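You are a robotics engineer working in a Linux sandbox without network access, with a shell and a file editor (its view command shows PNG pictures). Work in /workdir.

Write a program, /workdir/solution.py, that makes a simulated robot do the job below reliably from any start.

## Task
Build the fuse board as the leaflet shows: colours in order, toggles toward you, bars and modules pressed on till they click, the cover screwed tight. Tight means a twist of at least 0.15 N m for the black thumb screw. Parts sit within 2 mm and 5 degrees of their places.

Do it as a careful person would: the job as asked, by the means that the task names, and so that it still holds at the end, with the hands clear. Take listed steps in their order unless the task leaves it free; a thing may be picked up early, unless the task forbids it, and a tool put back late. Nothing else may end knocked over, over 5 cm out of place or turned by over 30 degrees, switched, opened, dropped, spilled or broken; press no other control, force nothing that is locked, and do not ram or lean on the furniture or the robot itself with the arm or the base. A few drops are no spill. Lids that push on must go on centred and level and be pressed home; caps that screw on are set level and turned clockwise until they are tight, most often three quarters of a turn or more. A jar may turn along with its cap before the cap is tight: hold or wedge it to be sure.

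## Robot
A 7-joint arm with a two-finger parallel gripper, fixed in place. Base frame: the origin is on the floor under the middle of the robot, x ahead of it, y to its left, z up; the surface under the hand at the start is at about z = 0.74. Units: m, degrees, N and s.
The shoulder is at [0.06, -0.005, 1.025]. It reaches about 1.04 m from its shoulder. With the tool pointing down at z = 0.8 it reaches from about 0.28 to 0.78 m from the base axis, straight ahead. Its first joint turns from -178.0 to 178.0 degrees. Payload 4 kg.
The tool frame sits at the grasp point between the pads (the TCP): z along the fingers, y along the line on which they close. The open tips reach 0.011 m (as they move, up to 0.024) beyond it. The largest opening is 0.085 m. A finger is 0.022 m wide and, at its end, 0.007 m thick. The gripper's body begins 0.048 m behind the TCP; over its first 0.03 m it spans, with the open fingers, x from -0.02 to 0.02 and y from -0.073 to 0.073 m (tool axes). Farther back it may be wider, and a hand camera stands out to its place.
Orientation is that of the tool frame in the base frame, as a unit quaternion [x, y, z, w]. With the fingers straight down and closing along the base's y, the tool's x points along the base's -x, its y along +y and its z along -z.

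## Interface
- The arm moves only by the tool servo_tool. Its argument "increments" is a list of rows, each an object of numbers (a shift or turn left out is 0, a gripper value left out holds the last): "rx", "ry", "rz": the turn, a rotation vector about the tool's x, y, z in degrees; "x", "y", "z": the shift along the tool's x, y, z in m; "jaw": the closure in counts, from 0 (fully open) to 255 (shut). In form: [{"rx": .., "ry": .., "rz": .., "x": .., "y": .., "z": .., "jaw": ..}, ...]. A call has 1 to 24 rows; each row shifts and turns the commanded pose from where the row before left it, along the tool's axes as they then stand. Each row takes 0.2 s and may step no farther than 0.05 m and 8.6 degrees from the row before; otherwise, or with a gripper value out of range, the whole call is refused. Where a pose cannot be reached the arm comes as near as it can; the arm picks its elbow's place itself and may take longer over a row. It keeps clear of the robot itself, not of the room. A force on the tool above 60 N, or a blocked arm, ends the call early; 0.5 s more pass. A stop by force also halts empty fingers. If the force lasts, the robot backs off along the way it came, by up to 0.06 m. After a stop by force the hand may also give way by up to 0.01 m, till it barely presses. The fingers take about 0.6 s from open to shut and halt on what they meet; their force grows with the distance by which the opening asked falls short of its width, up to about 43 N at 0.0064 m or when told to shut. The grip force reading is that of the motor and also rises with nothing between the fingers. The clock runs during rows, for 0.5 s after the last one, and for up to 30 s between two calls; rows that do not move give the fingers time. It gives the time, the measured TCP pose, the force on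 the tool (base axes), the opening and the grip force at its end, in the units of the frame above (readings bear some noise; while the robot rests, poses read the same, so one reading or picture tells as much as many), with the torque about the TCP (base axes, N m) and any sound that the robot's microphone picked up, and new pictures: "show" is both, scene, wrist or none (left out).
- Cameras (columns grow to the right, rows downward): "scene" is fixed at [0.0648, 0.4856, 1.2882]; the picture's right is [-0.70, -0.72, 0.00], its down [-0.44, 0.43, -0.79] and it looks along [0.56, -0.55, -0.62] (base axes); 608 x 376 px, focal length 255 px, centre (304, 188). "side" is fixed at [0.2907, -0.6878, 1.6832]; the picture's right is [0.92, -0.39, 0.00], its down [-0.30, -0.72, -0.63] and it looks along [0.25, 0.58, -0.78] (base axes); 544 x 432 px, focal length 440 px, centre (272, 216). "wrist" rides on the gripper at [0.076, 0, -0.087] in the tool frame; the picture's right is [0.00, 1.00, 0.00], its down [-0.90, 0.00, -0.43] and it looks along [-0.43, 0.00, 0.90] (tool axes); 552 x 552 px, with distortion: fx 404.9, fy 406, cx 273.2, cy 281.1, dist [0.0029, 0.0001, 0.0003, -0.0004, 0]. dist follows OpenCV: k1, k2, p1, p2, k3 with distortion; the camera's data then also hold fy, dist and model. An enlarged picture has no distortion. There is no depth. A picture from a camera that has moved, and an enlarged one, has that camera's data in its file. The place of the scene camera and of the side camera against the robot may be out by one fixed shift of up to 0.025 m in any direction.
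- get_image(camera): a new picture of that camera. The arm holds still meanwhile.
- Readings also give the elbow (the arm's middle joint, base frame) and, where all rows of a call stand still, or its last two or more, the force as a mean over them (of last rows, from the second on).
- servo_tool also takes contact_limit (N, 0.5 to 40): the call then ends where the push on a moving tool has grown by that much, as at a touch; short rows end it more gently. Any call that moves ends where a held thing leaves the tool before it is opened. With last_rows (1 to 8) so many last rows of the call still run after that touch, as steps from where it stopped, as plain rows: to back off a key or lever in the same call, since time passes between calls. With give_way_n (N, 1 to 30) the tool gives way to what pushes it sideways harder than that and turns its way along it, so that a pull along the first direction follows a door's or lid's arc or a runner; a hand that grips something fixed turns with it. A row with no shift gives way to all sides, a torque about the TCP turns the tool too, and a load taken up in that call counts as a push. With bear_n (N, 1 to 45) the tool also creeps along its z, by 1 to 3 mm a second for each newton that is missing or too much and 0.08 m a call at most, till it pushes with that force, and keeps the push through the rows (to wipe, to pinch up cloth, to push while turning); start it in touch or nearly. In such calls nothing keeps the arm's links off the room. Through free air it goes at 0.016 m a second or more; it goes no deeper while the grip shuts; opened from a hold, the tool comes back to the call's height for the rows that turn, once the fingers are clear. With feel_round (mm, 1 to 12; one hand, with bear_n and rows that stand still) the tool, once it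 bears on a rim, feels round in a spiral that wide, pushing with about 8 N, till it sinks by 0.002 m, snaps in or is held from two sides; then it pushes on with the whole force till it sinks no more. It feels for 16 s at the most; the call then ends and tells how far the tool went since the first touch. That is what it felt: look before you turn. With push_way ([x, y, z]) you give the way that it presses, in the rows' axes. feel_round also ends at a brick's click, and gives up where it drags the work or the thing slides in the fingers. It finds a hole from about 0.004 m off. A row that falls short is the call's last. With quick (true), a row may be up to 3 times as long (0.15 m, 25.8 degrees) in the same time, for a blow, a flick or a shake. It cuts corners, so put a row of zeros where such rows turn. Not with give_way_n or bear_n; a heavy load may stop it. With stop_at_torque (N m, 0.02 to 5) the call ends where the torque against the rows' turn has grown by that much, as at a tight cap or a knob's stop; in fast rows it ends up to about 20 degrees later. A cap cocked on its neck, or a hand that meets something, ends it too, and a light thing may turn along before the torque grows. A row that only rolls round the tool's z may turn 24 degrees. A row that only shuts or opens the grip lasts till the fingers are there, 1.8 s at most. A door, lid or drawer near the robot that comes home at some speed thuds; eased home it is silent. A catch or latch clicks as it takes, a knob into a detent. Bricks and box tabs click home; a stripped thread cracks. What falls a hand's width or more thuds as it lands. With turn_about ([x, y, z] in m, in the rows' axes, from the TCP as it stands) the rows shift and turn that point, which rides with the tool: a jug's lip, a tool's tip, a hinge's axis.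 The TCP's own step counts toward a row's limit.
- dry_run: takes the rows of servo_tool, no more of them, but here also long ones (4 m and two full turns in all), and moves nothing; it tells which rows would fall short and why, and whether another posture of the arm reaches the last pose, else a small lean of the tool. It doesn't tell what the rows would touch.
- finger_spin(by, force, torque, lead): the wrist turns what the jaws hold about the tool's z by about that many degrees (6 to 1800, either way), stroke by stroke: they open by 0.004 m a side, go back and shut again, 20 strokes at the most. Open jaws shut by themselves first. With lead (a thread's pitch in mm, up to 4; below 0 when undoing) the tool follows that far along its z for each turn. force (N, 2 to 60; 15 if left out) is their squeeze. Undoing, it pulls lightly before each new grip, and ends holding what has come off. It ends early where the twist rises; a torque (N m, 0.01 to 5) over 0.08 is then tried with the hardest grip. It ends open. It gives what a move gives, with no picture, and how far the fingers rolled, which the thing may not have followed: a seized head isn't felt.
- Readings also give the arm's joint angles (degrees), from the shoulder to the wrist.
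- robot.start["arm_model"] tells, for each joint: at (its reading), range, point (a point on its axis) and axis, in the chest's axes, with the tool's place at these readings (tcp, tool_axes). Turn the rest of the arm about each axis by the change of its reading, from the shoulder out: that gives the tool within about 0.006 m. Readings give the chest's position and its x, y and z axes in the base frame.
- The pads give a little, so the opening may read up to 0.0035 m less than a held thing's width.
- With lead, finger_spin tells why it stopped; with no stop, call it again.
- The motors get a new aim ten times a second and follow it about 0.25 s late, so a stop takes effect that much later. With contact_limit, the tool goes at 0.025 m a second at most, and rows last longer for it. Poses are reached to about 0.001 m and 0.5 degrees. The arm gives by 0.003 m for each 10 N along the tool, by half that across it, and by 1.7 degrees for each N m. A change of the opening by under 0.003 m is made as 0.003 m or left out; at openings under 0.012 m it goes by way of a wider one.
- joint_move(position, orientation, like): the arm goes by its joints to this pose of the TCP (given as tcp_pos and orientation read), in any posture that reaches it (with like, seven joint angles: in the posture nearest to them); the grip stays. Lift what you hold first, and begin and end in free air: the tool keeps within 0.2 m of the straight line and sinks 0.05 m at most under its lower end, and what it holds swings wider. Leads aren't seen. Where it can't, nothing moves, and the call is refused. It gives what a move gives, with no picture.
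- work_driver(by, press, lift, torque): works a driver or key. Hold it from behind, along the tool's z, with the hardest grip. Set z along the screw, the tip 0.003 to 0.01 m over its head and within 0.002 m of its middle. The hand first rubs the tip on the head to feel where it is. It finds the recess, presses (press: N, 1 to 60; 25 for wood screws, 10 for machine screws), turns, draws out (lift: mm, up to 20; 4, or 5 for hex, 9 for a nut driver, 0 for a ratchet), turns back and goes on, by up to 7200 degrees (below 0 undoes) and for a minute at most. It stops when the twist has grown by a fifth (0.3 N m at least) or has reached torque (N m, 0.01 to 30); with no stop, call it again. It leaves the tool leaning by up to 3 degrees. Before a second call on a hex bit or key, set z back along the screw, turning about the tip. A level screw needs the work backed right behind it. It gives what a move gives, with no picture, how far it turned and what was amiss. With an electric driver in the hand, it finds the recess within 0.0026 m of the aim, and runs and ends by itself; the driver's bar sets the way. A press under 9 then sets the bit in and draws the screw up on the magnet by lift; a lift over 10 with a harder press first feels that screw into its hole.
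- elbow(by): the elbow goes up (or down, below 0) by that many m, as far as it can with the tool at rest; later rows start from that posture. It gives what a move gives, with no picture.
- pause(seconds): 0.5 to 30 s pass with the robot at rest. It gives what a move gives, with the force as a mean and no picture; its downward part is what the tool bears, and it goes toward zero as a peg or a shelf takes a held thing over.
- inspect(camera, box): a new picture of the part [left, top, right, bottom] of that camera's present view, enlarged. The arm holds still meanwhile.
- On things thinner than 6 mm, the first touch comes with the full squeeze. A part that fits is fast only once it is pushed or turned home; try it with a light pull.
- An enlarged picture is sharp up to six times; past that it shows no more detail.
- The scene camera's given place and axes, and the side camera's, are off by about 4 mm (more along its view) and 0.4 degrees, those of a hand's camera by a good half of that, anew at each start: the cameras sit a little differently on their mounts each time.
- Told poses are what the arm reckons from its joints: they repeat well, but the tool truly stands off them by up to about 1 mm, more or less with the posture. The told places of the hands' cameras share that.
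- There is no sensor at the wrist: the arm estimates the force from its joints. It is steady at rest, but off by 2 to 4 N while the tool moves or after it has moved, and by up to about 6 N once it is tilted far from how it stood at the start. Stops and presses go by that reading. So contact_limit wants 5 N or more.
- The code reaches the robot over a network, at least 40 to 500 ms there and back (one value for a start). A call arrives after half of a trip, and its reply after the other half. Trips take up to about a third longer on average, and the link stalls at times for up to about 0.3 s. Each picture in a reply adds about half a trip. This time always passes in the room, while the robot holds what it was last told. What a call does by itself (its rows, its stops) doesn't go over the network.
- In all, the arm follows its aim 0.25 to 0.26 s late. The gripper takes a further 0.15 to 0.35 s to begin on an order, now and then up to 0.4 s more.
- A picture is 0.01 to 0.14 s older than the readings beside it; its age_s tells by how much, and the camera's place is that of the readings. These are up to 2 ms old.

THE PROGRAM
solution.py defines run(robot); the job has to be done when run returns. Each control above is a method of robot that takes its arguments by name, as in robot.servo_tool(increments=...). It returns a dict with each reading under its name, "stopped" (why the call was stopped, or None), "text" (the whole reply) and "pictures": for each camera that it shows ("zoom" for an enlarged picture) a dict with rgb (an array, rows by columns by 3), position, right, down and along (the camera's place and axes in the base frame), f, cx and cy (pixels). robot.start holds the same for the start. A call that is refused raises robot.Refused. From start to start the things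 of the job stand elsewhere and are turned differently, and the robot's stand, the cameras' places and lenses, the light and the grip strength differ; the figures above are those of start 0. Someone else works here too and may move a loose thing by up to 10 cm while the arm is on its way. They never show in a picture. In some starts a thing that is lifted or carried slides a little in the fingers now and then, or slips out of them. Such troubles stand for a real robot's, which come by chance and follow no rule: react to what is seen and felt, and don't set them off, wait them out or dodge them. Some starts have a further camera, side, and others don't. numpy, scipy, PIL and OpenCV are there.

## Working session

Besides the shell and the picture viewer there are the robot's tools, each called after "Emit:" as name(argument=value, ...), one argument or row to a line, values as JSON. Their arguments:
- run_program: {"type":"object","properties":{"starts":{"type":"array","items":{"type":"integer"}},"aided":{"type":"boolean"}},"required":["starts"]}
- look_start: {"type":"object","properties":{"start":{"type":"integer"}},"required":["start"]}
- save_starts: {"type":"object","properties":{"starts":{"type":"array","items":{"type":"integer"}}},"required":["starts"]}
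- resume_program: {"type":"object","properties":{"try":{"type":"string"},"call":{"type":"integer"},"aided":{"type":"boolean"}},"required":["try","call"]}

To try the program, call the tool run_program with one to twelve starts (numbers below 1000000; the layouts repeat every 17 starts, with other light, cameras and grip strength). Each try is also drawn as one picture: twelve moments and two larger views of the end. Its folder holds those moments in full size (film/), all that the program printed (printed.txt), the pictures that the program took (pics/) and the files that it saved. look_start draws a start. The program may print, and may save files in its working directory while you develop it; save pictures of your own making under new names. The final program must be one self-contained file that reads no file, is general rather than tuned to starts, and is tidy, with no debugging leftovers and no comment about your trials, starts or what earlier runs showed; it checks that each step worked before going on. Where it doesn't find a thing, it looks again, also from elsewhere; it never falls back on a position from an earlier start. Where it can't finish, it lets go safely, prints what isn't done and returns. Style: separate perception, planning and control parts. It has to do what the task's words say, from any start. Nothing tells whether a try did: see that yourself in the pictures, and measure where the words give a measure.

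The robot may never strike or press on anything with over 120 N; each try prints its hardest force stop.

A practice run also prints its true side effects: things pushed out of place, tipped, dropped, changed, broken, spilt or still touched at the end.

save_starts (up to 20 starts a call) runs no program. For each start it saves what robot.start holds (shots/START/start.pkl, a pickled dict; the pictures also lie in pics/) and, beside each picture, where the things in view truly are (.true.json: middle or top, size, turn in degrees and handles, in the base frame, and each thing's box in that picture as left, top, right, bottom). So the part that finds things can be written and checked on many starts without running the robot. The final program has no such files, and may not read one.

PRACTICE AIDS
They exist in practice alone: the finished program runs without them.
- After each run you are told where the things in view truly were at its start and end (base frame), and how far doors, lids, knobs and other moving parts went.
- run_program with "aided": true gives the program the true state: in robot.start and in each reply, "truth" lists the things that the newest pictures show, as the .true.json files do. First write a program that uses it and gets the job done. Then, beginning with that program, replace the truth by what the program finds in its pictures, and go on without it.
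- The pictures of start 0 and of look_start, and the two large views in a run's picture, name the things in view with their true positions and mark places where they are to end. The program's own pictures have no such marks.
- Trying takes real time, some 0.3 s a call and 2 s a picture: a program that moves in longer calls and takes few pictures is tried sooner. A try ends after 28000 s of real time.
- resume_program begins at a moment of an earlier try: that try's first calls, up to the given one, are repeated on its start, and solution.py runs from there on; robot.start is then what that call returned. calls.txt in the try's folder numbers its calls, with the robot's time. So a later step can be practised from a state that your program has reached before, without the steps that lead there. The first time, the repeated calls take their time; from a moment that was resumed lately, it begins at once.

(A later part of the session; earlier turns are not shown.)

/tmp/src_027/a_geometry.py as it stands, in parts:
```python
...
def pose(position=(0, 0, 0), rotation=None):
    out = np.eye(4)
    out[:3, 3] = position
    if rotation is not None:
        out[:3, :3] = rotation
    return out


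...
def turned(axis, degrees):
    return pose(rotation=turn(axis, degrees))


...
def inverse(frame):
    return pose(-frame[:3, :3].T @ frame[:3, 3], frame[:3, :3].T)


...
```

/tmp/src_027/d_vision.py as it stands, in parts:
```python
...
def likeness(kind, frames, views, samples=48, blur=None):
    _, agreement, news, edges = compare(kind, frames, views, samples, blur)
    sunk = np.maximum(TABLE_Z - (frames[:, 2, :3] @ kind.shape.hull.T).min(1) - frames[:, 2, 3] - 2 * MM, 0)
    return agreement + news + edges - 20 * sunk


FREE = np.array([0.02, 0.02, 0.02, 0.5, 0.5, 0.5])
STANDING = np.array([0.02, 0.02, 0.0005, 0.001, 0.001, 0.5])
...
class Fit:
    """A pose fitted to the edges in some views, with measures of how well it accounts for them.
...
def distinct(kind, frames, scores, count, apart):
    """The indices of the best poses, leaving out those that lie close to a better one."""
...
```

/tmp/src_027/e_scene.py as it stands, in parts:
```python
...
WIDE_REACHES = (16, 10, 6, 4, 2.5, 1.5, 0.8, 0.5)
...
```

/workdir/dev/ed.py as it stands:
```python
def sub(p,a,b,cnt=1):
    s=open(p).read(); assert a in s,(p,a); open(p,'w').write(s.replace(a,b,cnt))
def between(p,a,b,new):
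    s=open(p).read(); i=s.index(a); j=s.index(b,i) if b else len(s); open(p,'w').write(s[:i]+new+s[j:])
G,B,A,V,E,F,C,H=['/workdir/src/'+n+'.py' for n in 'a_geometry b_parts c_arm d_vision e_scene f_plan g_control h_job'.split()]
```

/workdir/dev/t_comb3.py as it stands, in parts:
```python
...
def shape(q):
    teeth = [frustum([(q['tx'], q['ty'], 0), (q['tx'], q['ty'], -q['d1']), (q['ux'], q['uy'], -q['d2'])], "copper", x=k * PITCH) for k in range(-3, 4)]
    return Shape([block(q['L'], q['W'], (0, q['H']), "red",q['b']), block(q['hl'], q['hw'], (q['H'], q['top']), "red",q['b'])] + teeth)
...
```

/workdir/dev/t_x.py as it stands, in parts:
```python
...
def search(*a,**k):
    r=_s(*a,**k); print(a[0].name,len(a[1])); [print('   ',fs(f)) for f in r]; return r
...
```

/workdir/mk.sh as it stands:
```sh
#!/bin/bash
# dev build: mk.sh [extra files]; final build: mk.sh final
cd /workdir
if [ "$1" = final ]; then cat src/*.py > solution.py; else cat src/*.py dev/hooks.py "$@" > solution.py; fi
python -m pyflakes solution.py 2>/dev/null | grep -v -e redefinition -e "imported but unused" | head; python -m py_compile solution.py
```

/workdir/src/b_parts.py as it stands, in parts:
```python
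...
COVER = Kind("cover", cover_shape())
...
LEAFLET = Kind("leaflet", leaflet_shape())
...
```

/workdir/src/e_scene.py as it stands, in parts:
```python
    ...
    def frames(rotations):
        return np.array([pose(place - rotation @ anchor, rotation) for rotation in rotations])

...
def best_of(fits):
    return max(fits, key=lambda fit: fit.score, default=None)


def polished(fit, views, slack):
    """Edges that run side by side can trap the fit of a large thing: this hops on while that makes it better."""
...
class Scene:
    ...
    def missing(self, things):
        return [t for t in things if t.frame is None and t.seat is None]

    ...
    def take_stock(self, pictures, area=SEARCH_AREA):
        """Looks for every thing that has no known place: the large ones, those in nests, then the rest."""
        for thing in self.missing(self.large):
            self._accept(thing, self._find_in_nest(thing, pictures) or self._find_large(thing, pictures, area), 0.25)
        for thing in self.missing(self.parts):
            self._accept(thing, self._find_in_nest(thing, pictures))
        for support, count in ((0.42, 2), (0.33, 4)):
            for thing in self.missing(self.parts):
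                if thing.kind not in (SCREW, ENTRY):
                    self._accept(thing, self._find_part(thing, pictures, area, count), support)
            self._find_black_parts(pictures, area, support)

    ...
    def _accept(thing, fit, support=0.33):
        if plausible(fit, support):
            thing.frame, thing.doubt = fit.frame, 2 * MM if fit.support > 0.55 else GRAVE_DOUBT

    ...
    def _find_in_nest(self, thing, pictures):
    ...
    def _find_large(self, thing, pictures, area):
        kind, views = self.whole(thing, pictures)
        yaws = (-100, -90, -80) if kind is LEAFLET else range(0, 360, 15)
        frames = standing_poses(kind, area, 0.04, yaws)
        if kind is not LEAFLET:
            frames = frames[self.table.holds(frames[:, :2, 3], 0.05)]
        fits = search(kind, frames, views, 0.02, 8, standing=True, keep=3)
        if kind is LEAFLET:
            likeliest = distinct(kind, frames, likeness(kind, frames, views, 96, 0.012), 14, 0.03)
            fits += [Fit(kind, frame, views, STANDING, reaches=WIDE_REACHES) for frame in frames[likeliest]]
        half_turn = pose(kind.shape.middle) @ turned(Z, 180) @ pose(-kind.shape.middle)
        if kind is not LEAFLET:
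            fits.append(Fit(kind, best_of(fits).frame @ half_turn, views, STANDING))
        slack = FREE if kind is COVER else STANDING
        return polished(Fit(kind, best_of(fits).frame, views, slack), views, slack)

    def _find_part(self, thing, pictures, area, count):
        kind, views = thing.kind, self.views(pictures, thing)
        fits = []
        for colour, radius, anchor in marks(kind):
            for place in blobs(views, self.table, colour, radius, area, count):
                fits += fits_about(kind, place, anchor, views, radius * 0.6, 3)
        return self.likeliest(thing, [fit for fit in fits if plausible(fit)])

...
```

```bash
cd /workdir && cat > /tmp/e1.py <<'EOF'
exec(open('/workdir/dev/ed.py').read())
between(E,"        fits = search(kind, frames, views, 0.02, 8, standing=True, keep=3)","    def _find_part(",'''        fits = search(kind, frames, views, 0.02, 8, standing=True, keep=3)
        if kind is LEAFLET:
            guesses = frames[distinct(kind, frames, likeness(kind, frames, views, 96, 0.012), 14, 0.03)]
        else:
            middle = pose(kind.shape.middle)
            guesses = [best_of(fits).frame @ middle @ turned(Z, yaw) @ inverse(middle) for yaw in (90, 180, 270)]
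            guesses += [fit.frame for fit in fits]
        fits += [Fit(kind, frame, views, STANDING, reaches=WIDE_REACHES) for frame in guesses]
        slack = FREE if kind is COVER else STANDING
        return polished(Fit(kind, best_of(fits).frame, views, slack), views, slack)

''')
sub(E,'''        for thing in self.missing(self.large):
            self._accept(thing, self._find_in_nest(thing, pictures) or self._find_large(thing, pictures, area), 0.25)
        for thing in self.missing(self.parts):
            self._accept(thing, self._find_in_nest(thing, pictures))
''','''        for thing in self.missing([self.case, self.module_tray, self.cover_tray]):
            self._accept(thing, self._find_large(thing, pictures, area), 0.25)
        for thing in self.missing([self.cover] + self.parts):
            self._accept(thing, self._find_in_nest(thing, pictures))
        for thing in self.missing([self.leaflet, self.cover]):
            self._accept(thing, self._find_large(thing, pictures, area), 0.25)
''')
sub(E,'"""Looks for every thing that has no known place: the large ones, those in nests, then the rest."""','"""Looks for every thing that has no known place: the case and the trays, what is in nests, then the rest."""')
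EOF
python /tmp/e1.py && time python dev/t_sv.py 025_start99,027_start124,027_start116; ls runs | tail -50 | tr '\n' ' '; df -h /workdir | tail -1
```

```text
025_start99 L14 t40 doubt1 cable ent:2/93?
027_start124 L5 t42 doubt2 NO thumb screw
027_start116 L14 t36 doubt0 NO cable entry
023_start68 023_start70 023_start71 023_start72 023_start73 023_start77 023_start81 023_start82 023_start83 023_start84 024_start86 024_start90 024_start91 024_start92 024_start93 024_start94 024_start95 024_start96 024_start97 024_start98 025_start100 025_start101 025_start102 025_start103 025_start108 025_start110 025_start87 025_start88 025_start89 025_start99 026_start104 026_start105 026_start106 026_start107 026_start109 026_start111 026_start112 026_start113 026_start114 026_start115 027_start116 027_start117 027_start118 027_start119 027_start120 027_start122 027_start124 027_start129 027_start130 027_start131 /dev/vda        252G   15G   68G  18% /
real	1m17.064s
user	1m58.896s
sys	0m0.624s
```

```bash
cd /workdir && cat src/f_plan.py
```

```text
# ======================================================================================
# Planning: how things can be held
# ======================================================================================

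def pinches(kind):
    """Pairs of opposite faces to hold a thing by: the axis across them, their box in mm, and a cost."""
    half = kind.shape.corners[:, 0].max() / MM
    if kind in MODULES:
        return [(1, (half, 22.5, (42, 68)), 0), (0, (half, 22.5, (6, 68)), 0),
                (2, (half, (22.5, 39), (0, 42)), 0.6), (2, (half, (-39, -22.5), (0, 42)), 0.6)]
    if kind in BARS:
        return [(1, (20, 7, (1, 14)), 0), (1, (20, 3.65, (15, 21.6)), 0.3), (2, (16, 3, (0, 23.2)), 0.3),
                (0, (38.5, 3.65, (15, 21.6)), 0.3), (0, (42, 6.5, (0.5, 14.5)), 0.8)]
    return {BLANK: [(1, (half, 22.5, (42, 68)), 0), (0, (half, 22.5, (6, 68)), 0), (1, (half, 27, (6, 42)), 0.2),
                    (2, (half, 17, (6, 70)), 0.4)],
            ENTRY: [(0, (15, 7, (0, 25.7)), 0), (1, (15, 7, (0, 25.7)), 0), (2, (15, 7, (0, 25.7)), 0.2)],
            COMB: [(0, (15, 4.8, (7, 20)), 0), (1, (15, 4.8, (0, 20)), 0)],
            SCREW: [(0, (12.7, 4, (5.8, 15.7)), 0)],
            COVER: [(1, (40, (18, 32), (36.6, 52.6)), 0), (1, (50, (-84, -45.3), (14, 36.6)), 0.5)],
            CASE: [(1, (30, (RAIL_Y - 17.5, RAIL_Y + 17.5), (22, 30.5)), 0)]}[kind]


def rests(kind):
    """The turns in which a thing stays put on the mat."""
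    upright, on_faces, on_sides = [np.eye(3)], [turn(X, 90), turn(X, -90)], [turn(Y, 90), turn(Y, -90)]
    if kind in MODULES or kind is BLANK:
        return upright + on_sides
    if kind is ENTRY:
        return upright + on_faces + on_sides
    if kind is SCREW:
        return upright + [turn(X, 66), turn(X, 90)]
    return upright if kind in (COVER, CASE) else on_faces


class Grips:
    """Ways to hold a thing: tool poses in the thing's frame, the widths held, and how poor each is."""

    def __init__(self, frames, widths, costs):
        self.frames, self.widths, self.costs = np.asarray(frames), np.asarray(widths), np.asarray(costs)

    def __len__(self):
        return len(self.costs)

    def __getitem__(self, chosen):
        chosen = np.atleast_1d(chosen)
        return Grips(self.frames[chosen], self.widths[chosen], self.costs[chosen])


def pinch_grips(kind, axis, box, cost):
    """The grips on one pair of faces, from all round and at several depths."""
    ranges = np.array([(-r, r) if np.isscalar(r) else r for r in box], float) * MM
    width, across = ranges[axis, 1] - ranges[axis, 0], np.eye(3)[axis]
    ticks = [[low / 2 + high / 2] if k == axis else np.arange(low + MM / 2, high, MM)
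             for k, (low, high) in enumerate(ranges)]
    face = np.stack(np.meshgrid(*ticks), -1).reshape(-1, 3)
    centre, weight = face.mean(0), kind.shape.filling.mean(0)
    heavy = kind in (CASE, COVER)
    rows = []
    for angle in range(0, 360, 15):
        ahead = turn(across, angle) @ np.eye(3)[axis - 1]
        side = np.cross(across, ahead)
        depths, offsets = (face - centre) @ ahead, (face - centre) @ side
        for offset in np.array((0, 2.5, -2.5, 5, -5, 8, -8, 12, -12, 17, -17)) * MM:
            beside = abs(offsets - offset) < PAD_HALF_WIDTH
            if not beside.any():
                continue
            for tip in depths[beside].min() + np.array((4.5, 6, 8, 10, 12.5, 15.5, 19, 23, 28)) * MM:
                held = beside & (depths < tip)
                area = held.sum()
                if area < 14 or tip > depths[beside].max() + 6 * MM:
                    continue
                lever = weight - face[held].mean(0)
                lever = abs(lever @ side) * (4 if heavy else 1) + 0.3 * abs(lever @ ahead)
                poor = (cost + 3 * math.exp(-area / 40) + math.exp(-area / 200) + lever / 0.04
                        + 0.6 * (offsets[held].mean() - offset) ** 2 / PAD_HALF_WIDTH ** 2)
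                point = centre + offset * side + (tip - tip_reach(width)) * ahead
                rows += [(pose(point, np.c_[s * side, s * across, ahead]), round(width, 4), poor) for s in SIDES]
    return Grips(*zip(*rows))


@functools.lru_cache(maxsize=None)
def grips_of(kind):
    """All grips in which nothing of the hand but its pads touches the thing."""
    rows = []
    for pinch in pinches(kind):
        grips = pinch_grips(kind, *pinch)
        width = grips.widths[0]
        room = hand_boxes(width + 1.2 * MM).clearance(grips.frames, kind.shape.boxes, 2 * MM)
        grips = grips[room > 0.5 * MM]
        if kind.round:
            grips = grips[grips.costs < grips.costs.min() + 0.9]
        for twin in kind.symmetries[:12:2] if kind.round else [np.eye(4)]:
            rows += zip(twin @ grips.frames, grips.widths, grips.costs)
    return Grips(*zip(*rows))


# ======================================================================================
# Planning: routes through free air
# ======================================================================================

ARM_AXIS = np.array((0.06, 0.0, 0.0))
CAMERA_AWAY = np.diag([1.0, -1, -1])
TABLE_BOX = Boxes(np.array([(0.6, 0, TABLE_Z - 0.1)]), np.eye(3)[None], np.array([(1, 1.5, 0.1)]))
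CRUISE_Z = TABLE_Z + 0.115


def polar(tool):
    """A tool pose as bearing, radius, height, lean and roll; the roll's seam is where the wrist's is."""
    place = tool[:3, 3] - ARM_AXIS
    bearing = math.atan2(place[1], place[0])
    rotation = turn(Z, -math.degrees(bearing)) @ tool[:3, :3]
    swing = unit(np.cross(-Z, rotation[:, 2])) * math.radians(lean(tool))
    roll = CAMERA_AWAY @ Rotation.from_rotvec(-swing).as_matrix() @ rotation
    return np.r_[bearing, math.hypot(*place[:2]), place[2], swing[:2], math.atan2(roll[1, 0], roll[0, 0])]


def unpolar(values):
    values = np.atleast_2d(values)
    bearing = Rotation.from_rotvec(values[:, :1] * Z).as_matrix()
    tools = np.tile(np.eye(4), (len(values), 1, 1))
    tools[:, :3, :3] = (bearing @ Rotation.from_rotvec(np.c_[values[:, 3:5], np.zeros(len(values))]).as_matrix()
                        @ CAMERA_AWAY @ Rotation.from_rotvec(values[:, 5:] * Z).as_matrix())
    tools[:, :3, 3] = bearing[:, :, 0] * values[:, 1:2] + values[:, 2:3] * Z + ARM_AXIS
    return tools


def sweep(start, goal, shift, angle, eased=False):
    """Tool poses from one to the other, round the arm's axis, in steps of about this size at most."""
    first, change = polar(start), polar(goal) - polar(start)
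    length = np.linalg.norm(change[:3] * (max(first[1], first[1] + change[1]), 1, 1))
    turning = math.degrees(np.linalg.norm(change[3:5]) + abs(change[5] - change[0]) + 0.3 * abs(change[0]))
    count = max(1, math.ceil(max(length / shift, turning / angle)))
    steps = np.r_[0.35, 0.7, np.ones(count - 1), 0.6, 0.25] if eased else np.ones(count)
    return unpolar(first + np.outer(np.cumsum(steps) / steps.sum(), change))


def backed(tools, distance):
    return tools @ pose((0, 0, -distance))


class Hold:
    """A thing in the hand: its pose in the tool frame, the width held, and where it was taken from."""

    def __init__(self, thing, frame, width):
        self.thing, self.frame, self.width, self.origin = thing, frame, width, thing.frame

    @property
    def grip(self):
        return Grips([inverse(self.frame)], [self.width], [0.0])

    @property
    def boxes(self):
        return self.thing.shape.boxes.at(self.frame)

    @property
    def pivot(self):
        """The middle of what lies between the pads."""
        points = carry(self.frame, self.thing.shape.filling)
        points = points[(abs(points[:, 0]) < PAD_HALF_WIDTH) & (points[:, 2] < tip_reach(self.width))]
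        return points.mean(0) * (1, 0, 1) if len(points) else tip_reach(self.width) * Z


def laden_boxes(opening, hold):
    return hand_boxes(round(opening, 3)) + (hold.boxes if hold else Boxes.none())


class Router:
    """Finds ways on which the hand, and what it holds, keeps clear of all known things."""

    def __init__(self, arm, scene):
        self.arm, self.scene = arm, scene

    def obstacles(self, *left_out):
        return self.scene.obstacles(*left_out) + TABLE_BOX

    def via(self, tool, height, radius):
        """The pose above a tool pose, drawn in to a radius and as far as the arm's reach asks."""
        values = np.tile(polar(tool), (12, 1))
        values[:, 2] = max(height, tool[2, 3])
        values[:, 1] = min(radius, values[0, 1]) - 0.012 * np.arange(12)
        tools = unpolar(values)
        return tools[np.isfinite(self.arm.strain(tools)).argmax()]

    def route(self, start, goal, opening, hold=None, low=False):
        """The corners of a clear way, or None. Long ways keep above all things, unless `low`."""
        boxes = laden_boxes(opening, hold)
        obstacles = self.obstacles(hold and hold.thing)
        ends = boxes.clearance([start, goal], obstacles)
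        least_bend = min(6, *self.arm.bend(np.array([start, goal]))) - 3
        far = np.linalg.norm(start[:2, 3] - goal[:2, 3]) > 0.1 and not low
        hanging = max(tool[2, 3] - boxes.at(tool).lowest() for tool in (start, goal))
        base = max(start[2, 3], goal[2, 3], CRUISE_Z + hanging if far else 0)
        direct = [[goal]] if not far or min(start[2, 3], goal[2, 3]) > CRUISE_Z + hanging else []
        detours = ([self.via(tool, base + lift, drawn_in)
                    for tool, drawn_in in ((start, 1), (start, radius), (goal, radius), (goal, 1))] + [goal]
                   for lift in (0, 0.015, 0.03, 0.05, 0.08, 0.12, 0.17) for radius in (1, 0.55, 0.44, 0.38, 0.32))
        for way in itertools.chain(direct, detours):
            corners = [start]
            for corner in way:
                if not np.allclose(corner, corners[-1], atol=3e-4):
                    corners.append(corner)
            if len(corners) == 1:
                return [goal]
            tools = np.concatenate([sweep(a, b, 0.008, 3) for a, b in zip(corners, corners[1:])])
            offsets = tools[:, None] - np.array([start, goal])
            aside = (np.linalg.norm(offsets[..., :2, 3], axis=2)
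                     + 0.07 * np.linalg.norm(offsets[..., :3, :3], axis=(2, 3)))
            wanted = np.minimum((ends - 1.5 * MM + 0.1 * aside).min(1), 0.012)
            under_way = np.linalg.norm(offsets[..., :3, 3], axis=2).min(1) > 0.03
            if (boxes.clearance(tools, obstacles) >= wanted).all() and self._in_reach(tools[under_way], least_bend):
                return corners[1:]
        return None

    def _in_reach(self, tools, least_bend):
        if not len(tools):
            return True
        return self.arm.bend(tools).min() > least_bend and np.isfinite(self.arm.strain(tools[::3])).mean() > 0.8

    def viewpoints(self, thing, mount, hold, start, count, before=()):
        """Tool poses from which the camera sees a thing well, from sides that differ."""
        middle, distance = thing.middle, 0.165 + 0.8 * thing.shape.radius
        tools, sides = [], []
        for slant, azimuth in [(0, 0)] + list(itertools.product((18, 33, 48), range(0, 360, 30))):
            side = turn(Z, azimuth) @ turn(Y, slant) @ Z
            swing = turn(turn(Z, azimuth) @ Y, slant) @ turn(Z, heading(middle))
            for roll in (0, 45, -45, 90, -90, 125, -125):
                camera = pose(middle + distance * side, swing @ turn(Z, roll) @ np.c_[-Y, -X, -Z] @ turn(X, -7))
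                tools.append(camera @ inverse(mount))
                sides.append(side)
        tools, sides = np.array(tools), np.array(sides)
        costs = self.arm.strain(tools) + (lean(tools) / 60) ** 2
        usable = np.isfinite(costs) & (lean(tools) < 68)
        tools, sides, costs = tools[usable], sides[usable], costs[usable]
        room = laden_boxes(FULL_OPENING, hold).clearance(tools, self.obstacles(hold and hold.thing), 0.03)
        costs[room < 0.022] = np.inf
        probes = carry(thing.frame, thing.shape.filling[:40])
        for side in np.unique(sides, axis=0):
            costs[(sides == side).all(1)] += 4 * self.scene.hidden(middle + distance * side, probes, thing).mean()
        chosen, taken = [], [unit(eye - middle) for eye in before]
        values = np.array([polar(tool) for tool in tools]).reshape(-1, 6)
        while len(chosen) < count and np.isfinite(costs).any():
            travel = abs(values - polar(chosen[-1] if chosen else start)) @ (0.5, 1, 1, 0.15, 0.15, 0.35)
            alike = sum(np.exp(-(np.degrees(np.arccos(np.clip(sides @ side, -1, 1))) / 38) ** 2) for side in taken)
            k = (costs + travel + 3 * alike + 0.8 * (sides[:, 2] > 0.9)).argmin()
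            chosen.append(tools[k])
            taken.append(sides[k])
            costs[k] = np.inf
        return chosen


# ======================================================================================
# Planning: from where a thing lies to its seat, by way of the mat if it has to be turned
# ======================================================================================

REGRASP_COST = 2.5
MOST_LEAN = 63
LEAST_GAP = 2.5 * MM
STAND_OFF = 0.035
KNOB_CLEAR = KNOB_WIDTH + 7 * MM
ASKEW = (0, 6, -6, 12, -12, 20, -20, 35, -35, 60, -60, 90, -90)


def opened(width, gap_per_side):
    return round(min(width + 2 * gap_per_side, FULL_OPENING), 4)


def crowding(room):
    """The cost of passing something this closely."""
    return np.where(room > 0.4 * MM, 1.5 * np.exp(-room / (1.5 * MM)), np.inf)


class Planner:
    """Chooses grips, and places to set things down."""

    def __init__(self, router):
        self.router, self.arm, self.scene = router, router.arm, router.scene

    def hand_costs(self, frame, grips, obstacles, rise=0.03):
        """What each grip costs on a thing at this pose, where the hand comes or goes along its own
        axis, and rises or sinks with the thing."""
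        tools = frame @ grips.frames
        costs = np.where(lean(tools) < MOST_LEAN, 0.7 * (lean(tools) / 45) ** 2, np.inf)
        live = np.flatnonzero(np.isfinite(costs))
        poses = tools[live], raised(tools[live], 0.02), backed(tools[live], STAND_OFF)
        costs[live] += np.max([self.arm.strain(each) for each in poses], axis=0)
        for width in np.unique(grips.widths):
            room = np.full(len(grips), 0.008)
            wide = opened(width, LEAST_GAP)
            for opening, poses in [(width, tools), (wide, tools),
                                   (wide, backed(tools, 0.012)), (wide, backed(tools, STAND_OFF)),
                                   (width, raised(tools, rise / 2)), (width, raised(tools, rise))]:
                live = np.flatnonzero(np.isfinite(costs) & (grips.widths == width) & (room > 0))
                room[live] = np.minimum(room[live], hand_boxes(opening).clearance(poses[live], obstacles, 0.008))
            costs += np.where(grips.widths == width, crowding(room), 0)
        return costs

    def seat_costs(self, thing, grips, seat):
        """For each grip, the cost of seating the thing with it, and which twin of the seat suits it."""
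        twins, obstacles = seat.base.frame @ np.array(seat.twins()), self.router.obstacles(thing)
        costs = np.array([self.hand_costs(twin, grips, obstacles) for twin in twins])
        costs += seat.upright * (lean(twins[0] @ grips.frames) / 45) ** 2
        way_in = [raised(twins[0], height) for height in np.linspace(0, seat.depth + 0.03, 8)]
        loose = sum((part.boxes for part in self.scene.loose(thing)), Boxes.none())
        return costs.min(0) + crowding(thing.shape.boxes.clearance(way_in, loose).min() - 2 * MM), costs.argmin(0)

    def stands(self, kind):
        """Seats in which a thing that cannot stand by itself may wait to be taken another way."""
        tray = self.scene.module_tray
        return [comb_stand(tray)] if kind is COMB and tray.frame is not None else []

    def rest_costs(self, thing, grips):
        """For each way to rest on the bare mat, and then for each stand, the cost of each grip."""
        rows = []
        for rotation in rests(thing.kind):
            tools = lying(thing.kind, rotation, (0.5, 0)) @ grips.frames
            room = np.zeros(len(grips))
            for width in np.unique(grips.widths):
                live = (grips.widths == width) & (lean(tools) < MOST_LEAN)
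                room[live] = np.minimum(*(hand_boxes(opening).clearance(tools[live], TABLE_BOX, 0.008)
                                          for opening in (width, opened(width, LEAST_GAP))))
            rows.append(crowding(room - 0.5 * MM) + 0.7 * (lean(tools) / 45) ** 2 + 2 * (lean(tools) > 50))
        return np.array(rows + [self.seat_costs(thing, grips, stand)[0] for stand in self.stands(thing.kind)])

    def outlook(self, thing, seat):
        """The cost of getting to the seat: from each rest by each grip, and from each grip in the hand."""
        grips = grips_of(thing.kind)
        seating, resting = self.seat_costs(thing, grips, seat)[0], self.rest_costs(thing, grips)
        from_hand = seating
        for _ in range(4):
            from_rest = grips.costs + resting + from_hand
            from_hand = np.minimum(seating, (resting + REGRASP_COST + from_rest.min(1)[:, None]).min(0))
        return from_rest, from_hand

    def choose_grip(self, thing, onward, shunned=()):
        """The grip whose own cost and `onward` cost are least, or None. Tool poses that have failed are shunned."""
        grips = grips_of(thing.kind)
        costs = grips.costs + onward
        live = np.flatnonzero(np.isfinite(costs))
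        costs[live] += self.hand_costs(thing.frame, grips[live], self.router.obstacles(thing))
        tools = thing.frame @ grips.frames
        for tool in shunned:
            alike = np.einsum("nij,ij->n", tools[:, :3, :3], tool[:3, :3]) > 2.96
            costs += 2 * (alike & (np.linalg.norm(tools[:, :3, 3] - tool[:3, 3], axis=1) < 0.03))
        return grips[costs.argmin()] if np.isfinite(costs).any() else None

    def blocker(self, thing, seat):
        """A loose part that is in the way of all routes of a thing to its seat, or None."""
        places = [thing.middle] + [stand.frame[:3, 3] for stand in self.stands(thing.kind) + [seat]]
        distances = {part: np.linalg.norm(part.middle - places, axis=1).min() for part in self.scene.loose(thing)}
        frames = {part: part.frame for part in sorted(distances, key=distances.get)[:4] if distances[part] < 0.2}
        try:
            for part in frames:
                part.frame = None
                if self.choose_grip(thing, self.outlook(thing, seat)[1]) is not None:
                    return part
        finally:
            for part, frame in frames.items():
                part.frame = frame
        return None

    def widest(self, tool, width, thing):
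        """How far the fingers may open round a thing without coming near others."""
        tools, obstacles = [backed(tool, distance) for distance in (0, 0.012, STAND_OFF)], self.router.obstacles(thing)
        openings = [opened(width, gap_mm * MM) for gap_mm in (LEAST_GAP / MM, 4, 6, 8)]
        rooms = [hand_boxes(opening).clearance(tools, obstacles, 3 * MM).min() for opening in openings]
        return max(opening for opening, room in zip(openings, rooms) if room >= rooms[0] - 0.2 * MM)

    def scoop(self, tool, thing):
        """The tool poses in which one open finger goes down beside a thing that barely fits, and pushes it along."""
        steps = [(3, 10), (1, 10), (-1, 10), (-2.5, 10), (-3, 8), (-3.5, 6), (-4, 4), (-4.5, 2), (-5, 0)]
        ways, costs = [], []
        for side in SIDES:
            tip = pose((0, side * FULL_OPENING / 2, tip_reach(FULL_OPENING)))
            ways.append([tool @ shift_mm(y=side * aside) @ tip @ turned(X, side * cant) @ inverse(tip)
                         for aside, cant in steps])
            room = hand_boxes(FULL_OPENING).clearance(ways[-1], self.router.obstacles(thing)).min()
            costs.append(min(self.arm.strain(backed(ways[-1][0], 0.025))[0], 20) + min(crowding(room), 3))
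        return ways[np.argmin(costs)]

    def fingertips_on(self, thing):
        """The tool pose in which the shut fingers stand upright on top of a thing, or None."""
        top = thing.shape.corners[:, 2].max() + tip_reach(0)
        asides, yaws = np.array(list(itertools.product(range(-6, 7, 3), range(0, 360, 30)))).T
        frames = [pose((0, aside * MM, top), turn(Z, yaw) @ CAMERA_AWAY) for aside, yaw in zip(asides, yaws)]
        touches = Grips(frames, np.zeros(len(frames)), abs(asides) / 6)
        costs = touches.costs + self.hand_costs(thing.frame, touches, self.router.obstacles(thing))
        return thing.frame @ frames[costs.argmin()] if np.isfinite(costs).any() else None

    def destination(self, hold, seat, from_rest):
        """Where to take a held thing: a seat and the pose on its base, or None and a pose on the mat."""
        thing, turns = hold.thing, rests(hold.thing.kind)
        costs = np.r_[self.rest_costs(thing, hold.grip)[:, 0] + REGRASP_COST + from_rest.min(1) + 0.5,
                      self.seat_costs(thing, hold.grip, seat)[0]]
        for k in np.argsort(costs)[:np.isfinite(costs).sum()]:
            if k >= len(turns):
                chosen = (self.stands(thing.kind) + [seat])[k - len(turns)]
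                return chosen, chosen.twins()[self.seat_costs(thing, hold.grip, chosen)[1][0]]
            frame = self.rest_place(hold, turns[k], from_rest[k])
            if frame is not None:
                return None, frame
        return None, self.any_rest(hold)

    def any_rest(self, hold, elsewhere=False):
        """A place on the mat for a held thing; at worst where it was taken from, unless it has to go elsewhere."""
        thing, turns = hold.thing, rests(hold.thing.kind)
        if thing.kind is CASE:
            free = CASE.shape.outline.clearance(levelled(thing.frame), self.scene.obstacles(thing))[0] > 2 * MM
            return levelled(thing.frame) if free else hold.origin
        if elsewhere or carry(hold.origin, thing.shape.hull)[:, 2].min() < TABLE_Z + 3 * MM:
            turns = turns + [hold.origin[:3, :3]]
        places = (self.rest_place(hold, rotation) for rotation in turns)
        return next((frame for frame in places if frame is not None), hold.origin)

    def rest_place(self, hold, rotation, onward=None):
        """A free place and heading at which to set a thing down, so that it can be taken up again.

        It should lie well away from the table's edge, and not far out of the way."""
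        kind, obstacles = hold.thing.kind, self.router.obstacles(hold.thing)
        spots = area_grid(0.04, ((0.32, 0.70), (-0.52, 0.53))).reshape(-1, 3)
        spots = spots[self.scene.table.holds(spots[:, :2], 0.6 * kind.shape.radius + 0.04)]
        post = Boxes(np.array([(0, 0, 0.06)]), np.eye(3)[None], np.array([(0.001, 0.001, 0.058)]))
        things = self.scene.obstacles(hold.thing)
        free = post.clearance([pose(spot) for spot in spots], things, 0.3) - 0.6 * kind.shape.radius
        way = sum(np.linalg.norm(spots[:, :2] - end, axis=1) for end in (hold.thing.middle[:2], (0.5, 0)))
        spot_costs = 2 * np.exp(-free / 0.04) + 6 * np.exp(-self.scene.table.inset(spots) / 0.06) + 1.2 * way
        best = np.argsort(spot_costs)[:40]
        frames = np.array([lying(kind, turn(Z, yaw) @ rotation, spots[k]) for k in best for yaw in range(0, 360, 20)])
        costs = np.repeat(spot_costs[best], 18)
        costs[kind.shape.outline.clearance(frames, things) < 0.012] = np.inf
        following = [] if onward is None else [grips_of(kind)[onward.argmin()]]
        for grip in [hold.grip] + following:
            each = Grips(frames @ grip.frames[0], np.repeat(grip.widths, len(frames)), costs)
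            turned_round = Grips(each.frames @ turned(Z, 180), each.widths, costs)
            options = [each] if grip not in following else [each, turned_round]
            costs = costs + np.min([self.hand_costs(np.eye(4), option, obstacles) for option in options], axis=0)
        return frames[costs.argmin()] if np.isfinite(costs).any() else None

    def case_place(self):
        """The pose in which the case faces the robot best within easy reach; None if it stands as well now."""
        case = self.scene.case
        spots = area_grid(0.01, ((0.42, 0.62), (-0.25, 0.15))).reshape(-1, 3)
        spots = spots[self.scene.table.holds(spots[:, :2], 0.11)]
        rotations = [turn(Z, -90 + askew) for askew in ASKEW]
        frames = np.array([pose(spot, rotation) for rotation in rotations for spot in spots])
        room = case.shape.outline.clearance(frames, self.scene.obstacles(case), 0.03)
        frames, room = np.r_[[case.frame], frames[room > 6 * MM]], np.r_[0.03, room[room > 6 * MM]]
        loose = sum(np.exp(-case.shape.outline.clearance(frames, part.shape.outline.at(part.frame), 0.12) / 0.025)
                    for part in self.scene.loose())
        askew = np.degrees(np.arccos(np.clip(frames[:, 0, 1], -1, 1)))
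        costs = (((frames[:, 0, 3] - 0.52) / 0.06) ** 2 + (frames[:, 1, 3] / 0.3) ** 2 + askew / 8
                 + 4 * np.exp(-room / 0.006) + 2 * loose)
        costs[0] += 20 * (angle_between(case.frame[:3, 2], Z) > 1.5)
        return frames[costs.argmin()] if costs.min() < costs[0] - 1.2 else None

    def stroke(self, screw, axis, height):
        """How to turn a screw that stands so high over home: the tool pose and the rolls free from it, or None.

        The hand may dip as it rolls, so it keeps well above what it passes over."""
        rolls, obstacles = np.arange(-240, 241, 4), self.router.obstacles(screw)
        tool = axis @ pose((0, 0, KNOB_TOP + height - 10 * MM + tip_reach(KNOB_WIDTH)), CAMERA_AWAY)
        tools, wrist = np.array([tool @ turned(Z, roll) for roll in rolls]), np.degrees(polar(tool)[5]) + rolls
        room = np.minimum(*(hand_boxes(KNOB_CLEAR).clearance(raised(tools, -dip), obstacles) for dip in (0, 2 * MM)))
        runs, count = ndimage.label((room > 1.2 * MM) & (abs(wrist) < 125) & np.isfinite(self.arm.strain(tools)))
        longest = max((rolls[runs == run + 1] for run in range(count)), key=len, default=None)
        return None if longest is None else (tool, longest[0], longest[-1])


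def lying(kind, rotation, spot):
    """The pose of a thing turned so, with its middle over a spot of the mat and touching it."""
    place = np.r_[spot[:2], TABLE_Z] - rotation @ kind.shape.middle * (1, 1, 0)
    return pose(place - Z * (kind.shape.hull @ rotation[2]).min(), rotation)
```

```bash
cd /workdir && cat src/g_control.py dev/hooks.py dev/lint.py
```

```text
# ======================================================================================
# Control: the hand and its camera
# ======================================================================================

JAW_STEP = 0.334 * MM
MOST_ROWS = 24
ROW_KEYS = ("x", "y", "z", "rx", "ry", "rz")


class Setback(Exception):
    """Something did not go as planned; the step may be tried again."""


class Refusal(Setback):
    """The robot would not make a move."""


class OutOfReach(Setback):
    """The arm found no way to a pose, though nothing stopped it."""


class Surprise(Setback):
    """Things are not where they were thought to be; the hand may keep what it holds while plans are made afresh."""


class Hand:
    """Moves the tool by poses, and keeps the latest readings."""

    def __init__(self, robot):
        self.robot, self.hold, self.clicks = robot, None, 0
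        self._note(robot.start)
        self.aim = self.tool

    def _note(self, reply):
        self.tool = pose(reply["tcp_pos"], Rotation.from_quat(reply["orientation"]).as_matrix())
        self.opening, self.stopped = reply["gripper_width"], reply.get("stopped")
        self.joints, self.push = reply["joint angles"], reply["wrist_force"][2]
        heard = str(reply.get("heard"))
        self.clicks += ("snap" in heard or "click" in heard) - ("pop" in heard)
        if self.hold:
            self.hold.thing.frame = self.tool @ self.hold.frame

    @property
    def wound_up(self):
        """Whether the wrist is bent back or turned so far that it will soon meet its ends."""
        return self.joints[5] < 0 or abs(self.joints[4]) > 135

    def _call(self, control, **arguments):
        try:
            self._note(control(**arguments))
        except self.robot.Refused as refusal:
            self.aim = self.tool
            raise Refusal(f"the robot refused a move ({refusal})") from refusal
        if self.stopped:
            self.aim = self.tool
        if self.hold and self.opening < self.hold.width - 5.5 * MM:
            self.hold.thing.lose()
            self.hold = None
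            raise Setback("it slipped out of the fingers")
        return not self.stopped

    def servo(self, tools, opening=None, **options):
        """Steps through commanded poses; False if the arm was stopped. What is held stays held."""
        for first in range(0, len(tools), MOST_ROWS):
            rows = []
            for tool in tools[first:first + MOST_ROWS]:
                step = twist(inverse(self.aim) @ tool)
                rows.append(dict(zip(ROW_KEYS, np.r_[step[:3], np.degrees(step[3:])].tolist())))
                self.aim = tool
            if opening is not None and self.hold is None:
                rows[0]["jaw"] = int(np.clip(round((FULL_OPENING - opening) / JAW_STEP), 0, 255))
            if not self._call(self.robot.servo_tool, increments=rows, **options):
                return False
        return True

    def anchor(self):
        """In free air the commanded pose is close to the measured one; True if it was thought to be."""
        distance, angle = gap(self.aim, self.tool)
        if distance > 2 * MM or angle > 1:
            self.aim = self.tool
        return self.aim is not self.tool

    def line(self, goal, step=0.015, **options):
        """Goes straight to a commanded pose."""
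        start = self.aim
        change = twist(inverse(start) @ goal)
        count = math.ceil(max(np.linalg.norm(change[:3]) / step, np.linalg.norm(change[3:]) / 0.1, 1e-3))
        return self.servo([start @ untwist(change * (k + 1) / count) for k in range(count)], **options)

    def lower(self, distance, limit, step=0.004):
        """Goes down until something pushes back; True if nothing did."""
        return self.line(raised(self.aim, -distance), step, contact_limit=limit)

    def bear(self, force, rows=8, **options):
        """Pushes straight down with a force."""
        self.servo([self.aim] * rows, bear_n=force, push_way=(-self.tool[2, :3]).tolist(), **options)
        self.aim = self.tool

    def nudge_down(self, force):
        """Pushes down in small steps up to a force, but not on after a click or once the fingers slide."""
        height, clicks = self.tool[2, 3], self.clicks
        for _ in range(9):
            moved = self.servo([raised(self.aim, -2 * MM)])
            if not moved or self.push > force or self.clicks > clicks or height - self.tool[2, 3] > 1.8 * MM:
                break
        self.aim = self.tool

    def steer(self, goal, way, stages, limit=8.0, point=(0, 0, 0)):
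        """Goes along a direction to a goal in stages. Each takes out some of the error that the last one
        left at a point of the tool."""
        left = way * (way @ (self.tool - goal)[:3, 3])
        mark, shift, swing = self.aim, np.zeros(3), np.zeros(3)
        for k in range(1, stages + 1):
            shift += 0.6 * (carry(mark, point) - carry(self.tool, point))
            swing += 0.3 * twist(inverse(self.tool) @ mark)[3:]
            mark = pose(left * (1 - k / stages)) @ goal
            if not self.line(pose(shift) @ mark @ untwist(np.r_[0, 0, 0, swing]), 0.004, contact_limit=limit):
                return False
        return True

    def follow(self, corners, opening=None, pace=1.0):
        """Travels by way of the corners of a route; False if it did not get to the last one."""
        starts = [self.aim] + corners[:-1]
        tools = np.concatenate([sweep(a, b, 0.034 * pace, 7.5 * pace, eased=True) for a, b in zip(starts, corners)])
        if not self.servo(tools, opening):
            return False
        if not self.anchor() and gap(self.tool, corners[-1])[0] < 0.02:
            self.line(corners[-1], 0.008)
            self.anchor()
        distance, angle = gap(self.tool, corners[-1])
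        return distance < 4 * MM and angle < 2.5

    def jump(self, goal, joints):
        """Goes by the joints, which also sets the arm's posture; False if the robot found no way."""
        self.aim = goal
        with contextlib.suppress(Refusal):
            return self._call(self.robot.joint_move, position=goal[:3, 3].tolist(), like=joints.tolist(),
                              orientation=Rotation.from_matrix(goal[:3, :3]).as_quat().tolist())
        return False

    def roll(self, angle, **options):
        """Turns about the tool's axis."""
        count = max(1, math.ceil(abs(angle) / 23))
        return self.servo([self.aim @ turned(Z, angle * (k + 1) / count) for k in range(count)], **options)

    def twist_tight(self, angle, torque):
        """Turns what is between the fingers by an angle at most; True if it held against the torque."""
        self._call(self.robot.finger_spin, by=float(angle), force=20, torque=torque, lead=THREAD_PITCH / MM)
        self.aim = self.tool
        return "torque asked" in str(self.stopped)

    def set_opening(self, opening):
        self.servo([self.aim], opening)


class Camera:
    """Takes enlarged pictures with the hand's camera, and corrects its told place."""

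    def __init__(self, hand):
        self.hand, self.correction, self.gains = hand, np.eye(4), 1.0
        self.lens = hand.robot.start["pictures"]["wrist"]
        self.told_mount, self.mounts = inverse(hand.tool) @ self.told(self.lens), []

    @staticmethod
    def told(data):
        left, _, right = np.linalg.svd(np.c_[data["right"], data["down"], data["along"]])
        return pose(data["position"], left @ right)

    @property
    def mount(self):
        return self.told_mount @ self.correction

    def snap(self, target=None, radius=None):
        """A picture of the whole view, or of so much of it as shows a sphere round the target."""
        size = len(self.lens["rgb"])
        middle, half = np.full(2, size / 2), size // 2
        if target is not None:
            local = carry(inverse(self.hand.tool @ self.mount), target)
            middle = local[:2] / max(local[2], 0.02) * self.lens["f"] + (self.lens["cx"], self.lens["cy"])
            half = int(np.clip(radius / max(local[2], 0.02) * self.lens["f"], size / 10, size // 2))
        left, top = (int(value) for value in np.clip(middle - half, 0, size - 2 * half))
        box = [left, top, left + 2 * half, top + 2 * half]
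        data = self.hand.robot.inspect(camera="wrist", box=box)["pictures"]["zoom"]
        told = self.told(data)
        self.mounts.append(twist(inverse(self.hand.tool) @ told))
        self.told_mount = untwist(np.median(self.mounts[:15], 0))
        centre, tool = (data["cx"] - 0.5, data["cy"] - 0.5), told @ inverse(self.told_mount)
        return Picture(np.ascontiguousarray(data["rgb"]), told @ self.correction, data["f"], centre, tool,
                       self.hand.opening, self.gains)


# ---------------------------------------------------------------- dev hooks
import pickle,sys,time,traceback,os,warnings; warnings.simplefilter("ignore")
cv2.setNumThreads(1)
np.set_printoptions(precision=1,suppress=True,linewidth=200)
LOG=open('log.txt','w',buffering=1); DEV=dict(calls=0,ref=None,t=0,npic=0,b=None,sb=0)
KN={'stopped','text','time','tcp_pos','orientation','wrist_force','moment','gripper_width','grip_force','joint angles','elbow','chest position','chest axes','pictures','mean force',"joints allow a turn about the tool's z of",'truth'}
_print=print
def log(*a): _print(*a,file=LOG)
def print(*a):
    log('!!',f"#{DEV['calls']}",*a); DEV['sb']+=1
    if sys.exc_info()[1] is not None and not isinstance(sys.exc_info()[1],Setback): log(traceback.format_exc())
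    if not a[0].startswith('Could'): _print(a[0][:80],DEV['sb']-1,'setbacks')
class _Sup(contextlib.suppress):
    def __exit__(s,t,v,tb):
        if t: log('   suppressed',t.__name__,v) if issubclass(t,Setback) else log(''.join(traceback.format_exception(v)))
        return super().__exit__(t,v,tb)
class contextlib: suppress=_Sup
def six(T): t=twist(T); return np.r_[t[:3]*1000,np.degrees(t[3:])].round(1)
def ypr(T): return None if T is None else np.r_[T[:3,3]*1000,Rotation.from_matrix(T[:3,:3]).as_euler('ZYX',degrees=True)].round(1)
class Spy:
    def __init__(s,r): s._r=r; s.start=r.start; s.Refused=r.Refused
    def __getattr__(s,n):
        f=getattr(s._r,n)
        def g(**k):
            DEV['calls']+=1
            try: r=f(**k)
            except s.Refused as e: log('   REFUSED',n,e); raise
            DEV['last']=r
            if n=='inspect': DEV['npic']+=1; return r
            DEV['t']=r.get('time')
            if 'tcp_pos' not in r: log('   ',n,r.get('text')); return r
            T=pose(r['tcp_pos'],Rotation.from_quat(r['orientation']).as_matrix()); b=DEV['b']
            e=six(inverse(b.hand.aim)@T) if b else 0
            rel='' if DEV['ref'] is None or b.scene.case.frame is None else 'rel'+str(np.r_[b.scene.case.frame[:3,:3].T@(T-DEV['ref'])[:3,3]*1000].round(1))
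            st=(r['stopped'] or ''); st='TOUCH' if 'changed by as much' in st else 'TORQUE' if 'torque grew' in st else st and 'STOP:'+st[:200]
            log(f"   #{DEV['calls']} {r['time']:.0f}s {n[:2]}{len(k.get('increments',[]))}",' '.join(f'{a[:4]}={v}' for a,v in k.items() if a not in('increments','position','orientation','like','push_way')),(T[:3,3]*1000).round(1),f'e{np.linalg.norm(e[:3]):.1f}/{np.linalg.norm(e[3:]):.1f}',rel,'F',np.array(r['wrist_force']),f"w{r['gripper_width']*1000:.1f}",('q'+str(np.round(r['joint angles']).astype(int))) if len(k)<2 or n!='servo_tool' else '',st,{a:v for a,v in r.items() if a not in KN and not a.startswith('stopped in')} or '')
            return r
        return g
def fs(f): return 'None' if f is None else f'{ypr(f.frame)} sight{f.sight:.1f} agr{f.agreement:.2f} new{f.news:.2f} sup{f.support:.2f} mk{f.marked:.2f}'
def hook(cls,name,before=None,after=None):
    f=getattr(cls,name)
    def g(self,*a,**k):
        if before: before(self,*a,**k)
        r=f(self,*a,**k)
        if after: after(self,r,*a,**k)
        return r
    setattr(cls,name,g)
def state(b): return dict(frames=[t.frame for t in b.scene.things],seats=[None if t.seat is None else b.seats.index(t.seat) for t in b.scene.things],table=b.scene.table.planes,corr=b.camera.correction,gains=b.camera.gains,aim=b.hand.aim,start={k:v for k,v in DEV['start'].items() if k!='pictures'},lens={k:v for k,v in b.camera.lens.items() if k!='rgb'},mount=b.camera.told_mount,doubt=[t.doubt for t in b.scene.things],step=DEV.get('step'))
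def dump(b): pickle.dump(state(b),open(f"state{DEV['calls']}.pkl",'wb'))
def keep(b,p,*a,**k):
    os.makedirs('p',exist_ok=True); p.n=DEV['calls']; sc=DEV['b'].scene; h=DEV['b'].hand.hold
    pickle.dump(dict(png=cv2.imencode('.png',p.rgb,[cv2.IMWRITE_PNG_COMPRESSION,1])[1],args=(p.frame,p.focal,p.centre,p.tool,p.opening,p.gains),frames=[t.frame for t in sc.things],table=sc.table.planes,hold=h and (sc.things.index(h.thing),h.frame,h.width)),open(f"p/{p.n}.pkl",'wb'))
def step(b,name,*a):
    DEV['ref']=None; DEV['step']=DEV.get('step',-1)+1; log(f"== {DEV['step']} {name} call {DEV['calls']} t {DEV['t']} cpu {time.process_time():.0f} pics {DEV['npic']}"); dump(b)
hook(Camera,'snap',None,keep)
hook(Builder,'persist',step)
hook(Worker,'survey',None,lambda b,r,*a,**k:[log('  S',t.kind.name,ypr(t.frame),t.doubt*1000) for t in b.scene.things]+[log('corr',six(b.camera.correction))])
hook(Scene,'refine',None,lambda s,r,t,p:log(' refine',t.kind.name,[getattr(q,"n",0) for q in p],ypr(t.frame),'->',fs(r)))
def _r0(s,*a): DEV['fr']=[t.frame for t in s.things]
hook(Scene,'review',_r0,lambda s,r,p,a:log(' review',[getattr(q,"n",0) for q in p],[(t.kind.name,ypr(t.frame)) for t,f in zip(s.things,DEV['fr']) if f is None or t.frame is None or not np.allclose(f,t.frame)]))
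hook(Worker,'pick',lambda b,t,g,*a:(DEV.update(ref=None),log(' pick',t.kind.name,ypr(g.frames[0]),f'w{g.widths[0]*1000:.0f} c{g.costs[0]:.1f} lean{lean(t.frame@g.frames[0]):.0f}')))
hook(Scene,'in_hand',None,lambda s,r,h,p:log(' hold',DEV['calls'],'None' if r is None else f'{six(inverse(p.tool)@r.as_seen_in(p)@inverse(h.frame))} sup{r.support:.2f} agr{r.agreement:.2f}'))
hook(Worker,'put_down',lambda b,f,*a,**k:log(' put_down',ypr(f),f'lean{lean(f@inverse(b.hand.hold.frame)):.0f}'))
_F=Fit.__init__
def _fi(s,*a,**k): _F(s,*a,**k); DEV['fit2']=DEV.get('fit'); DEV['fit']=(s.sight,s.agreement,s.support)
Fit.__init__=_fi
def lf(k='fit'): return 'sight%.2f agr%.2f sup%.2f'%DEV[k]
def _lu(b,r,seat,place,*a):
    DEV['ref']=r; log(' line_up',f'lean{lean(r):.0f}',lf(),'case',ypr(seat.base.frame)[[0,1,3]],f'doubt{seat.base.doubt*1000:.1f}')
hook(Builder,'line_up',None,_lu)
hook(Thing,'adjust',lambda t,f,a,e:log(' adjust',six(inverse(a)@f@inverse(t.frame)@a)[[0,1,2,5]],f'gain{t.doubt**2/(t.doubt**2+e**2):.2f} err{e*1000:.1f}'))
hook(Worker,'last_look',None,lambda b,r,t:log(' last_look',DEV['calls'],r is not None and (r-t.frame)[:3,3]*1000,lf()))
hook(Scene,'locate',None,lambda s,r,*a:DEV.update(loc=r))
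hook(Seat,'holds',None,lambda s,r,p:log(' holds',r,six(inverse(s.place)@s.kind.nearest(p,s.place))))
hook(Builder,'settle',None,lambda b,r,t,s,p:b.scene.in_case(t) and log(' glance',DEV['calls'],r,lf('fit2'),lf()))
hook(Worker,'stretch',lambda *a:log(' stretch'))
hook(Planner,'blocker',None,lambda s,r,*a:log(' blocker',r and r.kind.name))
def restore(robot,path):
    s=pickle.load(open(path,'rb')); robot.start=dict(s['start'],**{k:v for k,v in robot.start.items() if k!='pictures'}); robot.start['pictures']={'wrist':dict(s['lens'],rgb=np.zeros((552,552,3),np.uint8))}
    DEV['start']=robot.start; b=DEV['b']=Builder(robot); b.camera.correction,b.camera.gains,b.camera.told_mount,b.hand.aim=s['corr'],s['gains'],s['mount'],s['aim']
    b.camera.mounts=[twist(s['mount'])]*15; b.scene.table=Table([(0,0),(0,1),(1,0)]); b.scene.table.planes=s['table']
    for t,f,z in zip(b.scene.things,s['frames'],s['seats']):
        t.frame=f
        if z is not None: t.settle(b.seats[z],inverse(b.scene.case.frame)@f)
    b.scene.case.doubt=s.get('doubt',[0.0009])[0]
    DEV['calls']=int(path.split('state')[-1][:-4]); DEV['step']=s['step']-1; return b
def go_on(robot,path,count=99):
    b=restore(robot,path); k=DEV['step']
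    for name,st in b.steps()[k:k+count]:
        if not b.persist(name,st): _print('failed',name); break
main=run
def run(robot):
    robot=Spy(robot); DEV['start']=robot.start
    try: main(robot)
    except Exception: log(traceback.format_exc()); _print(traceback.format_exc()[-200:])
    import resource; log('END calls',DEV['calls'],'t',DEV['t'],'cpu',round(time.process_time()),'pics',DEV['npic'],'MB',resource.getrusage(0).ru_maxrss//1024)
hook(Builder,'__init__',None,lambda b,r,*a:DEV.update(b=b))
import symtable,builtins,sys,ast
s=open('/workdir/solution.py').read(); top=symtable.symtable(s,'x','exec')
glob={x.get_name() for x in top.get_symbols() if x.is_assigned() or x.is_imported() or x.is_namespace()}|set(dir(builtins))
def walk(t):
    for x in t.get_symbols():
        if x.is_global() and x.is_referenced() and x.get_name() not in glob: print('undefined',t.get_name(),x.get_name())
    for c in t.get_children(): walk(c)
walk(top)
for n in ast.walk(ast.parse(s)):
    if isinstance(n,ast.FunctionDef):
        st={m.id for m in ast.walk(n) if isinstance(m,ast.Name) and isinstance(m.ctx,ast.Store)}; ld={m.id for m in ast.walk(n) if isinstance(m,ast.Name) and isinstance(m.ctx,ast.Load)}
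        if st-ld-{'_'}: print('unused local',n.name,st-ld-{'_'})
```

```bash
cd /workdir && (python dev/t_sv.py 024,025,026,027 > /tmp/sv_all.txt 2>&1; cat /tmp/sv_all.txt)
```

```text
Still running in the background as job /tmp/bash_jobs.1000/11c05bbb1541 (pid 12015).
```

```bash
cat /tmp/sv_all.txt
```

```text
024_start86 L1 t35 doubt1 
024_start90 L5 t38 doubt1 NO thumb screw
024_start91 L6 t35 doubt0 
024_start92 L7 t36 doubt2 
024_start93 L8 t34 doubt2 
024_start94 L9 t37 doubt0 
024_start95 L10 t39 doubt1 
024_start96 L11 t37 doubt1 
024_start97 L12 t33 doubt0 
024_start98 L13 t35 doubt1 
025_start100 L15 t40 doubt0 cable ent:1/32
025_start101 L16 t37 doubt0 
025_start102 L0 t36 doubt0 
025_start103 L1 t35 doubt1 
025_start108 L6 t36 doubt0 
025_start110 L8 t35 doubt2 
025_start87 L2 t44 doubt2 
025_start88 L3 t35 doubt0 
025_start89 L4 t43 doubt2 cable ent:355/91?
025_start99 L14 t39 doubt1 cable ent:2/93?
026_start104 L2 t36 doubt1 
026_start105 L3 t36 doubt1 
026_start106 L4 t39 doubt2 cable ent:5/83? cable ent:3/16
026_start107 L5 t38 doubt1 cable ent:2/31? NO thumb screw
026_start109 L7 t38 doubt2 cable ent:3/81?
026_start111 L9 t39 doubt2 blank:5/2?
026_start112 L10 t36 doubt3 cable ent:4/168?
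026_start113 L11 t43 doubt1 
026_start114 L12 t35 doubt1 
026_start115 L13 t38 doubt0 
027_start116 L14 t40 doubt0 NO cable entry
027_start117 L15 t43 doubt1 
027_start118 L16 t40 doubt1 
027_start119 L0 t37 doubt2 cable ent:2/87?
027_start120 L1 t37 doubt0 
027_start122 L3 t38 doubt3 
027_start124 L5 t41 doubt2 NO thumb screw
027_start129 L10 t38 doubt2 
027_start130 L11 t39 doubt1 
027_start131 L12 t33 doubt1 
```

```bash
cd /workdir && ./mk.sh && python dev/lint.py; rm -rf /tmp/src_028; cp -r src /tmp/src_028; awk 'length>120' src/*.py | head; free -m | head -2
```

```text
               total        used        free      shared  buff/cache   available
Mem:            3984         461        2816          13         997        3523
```

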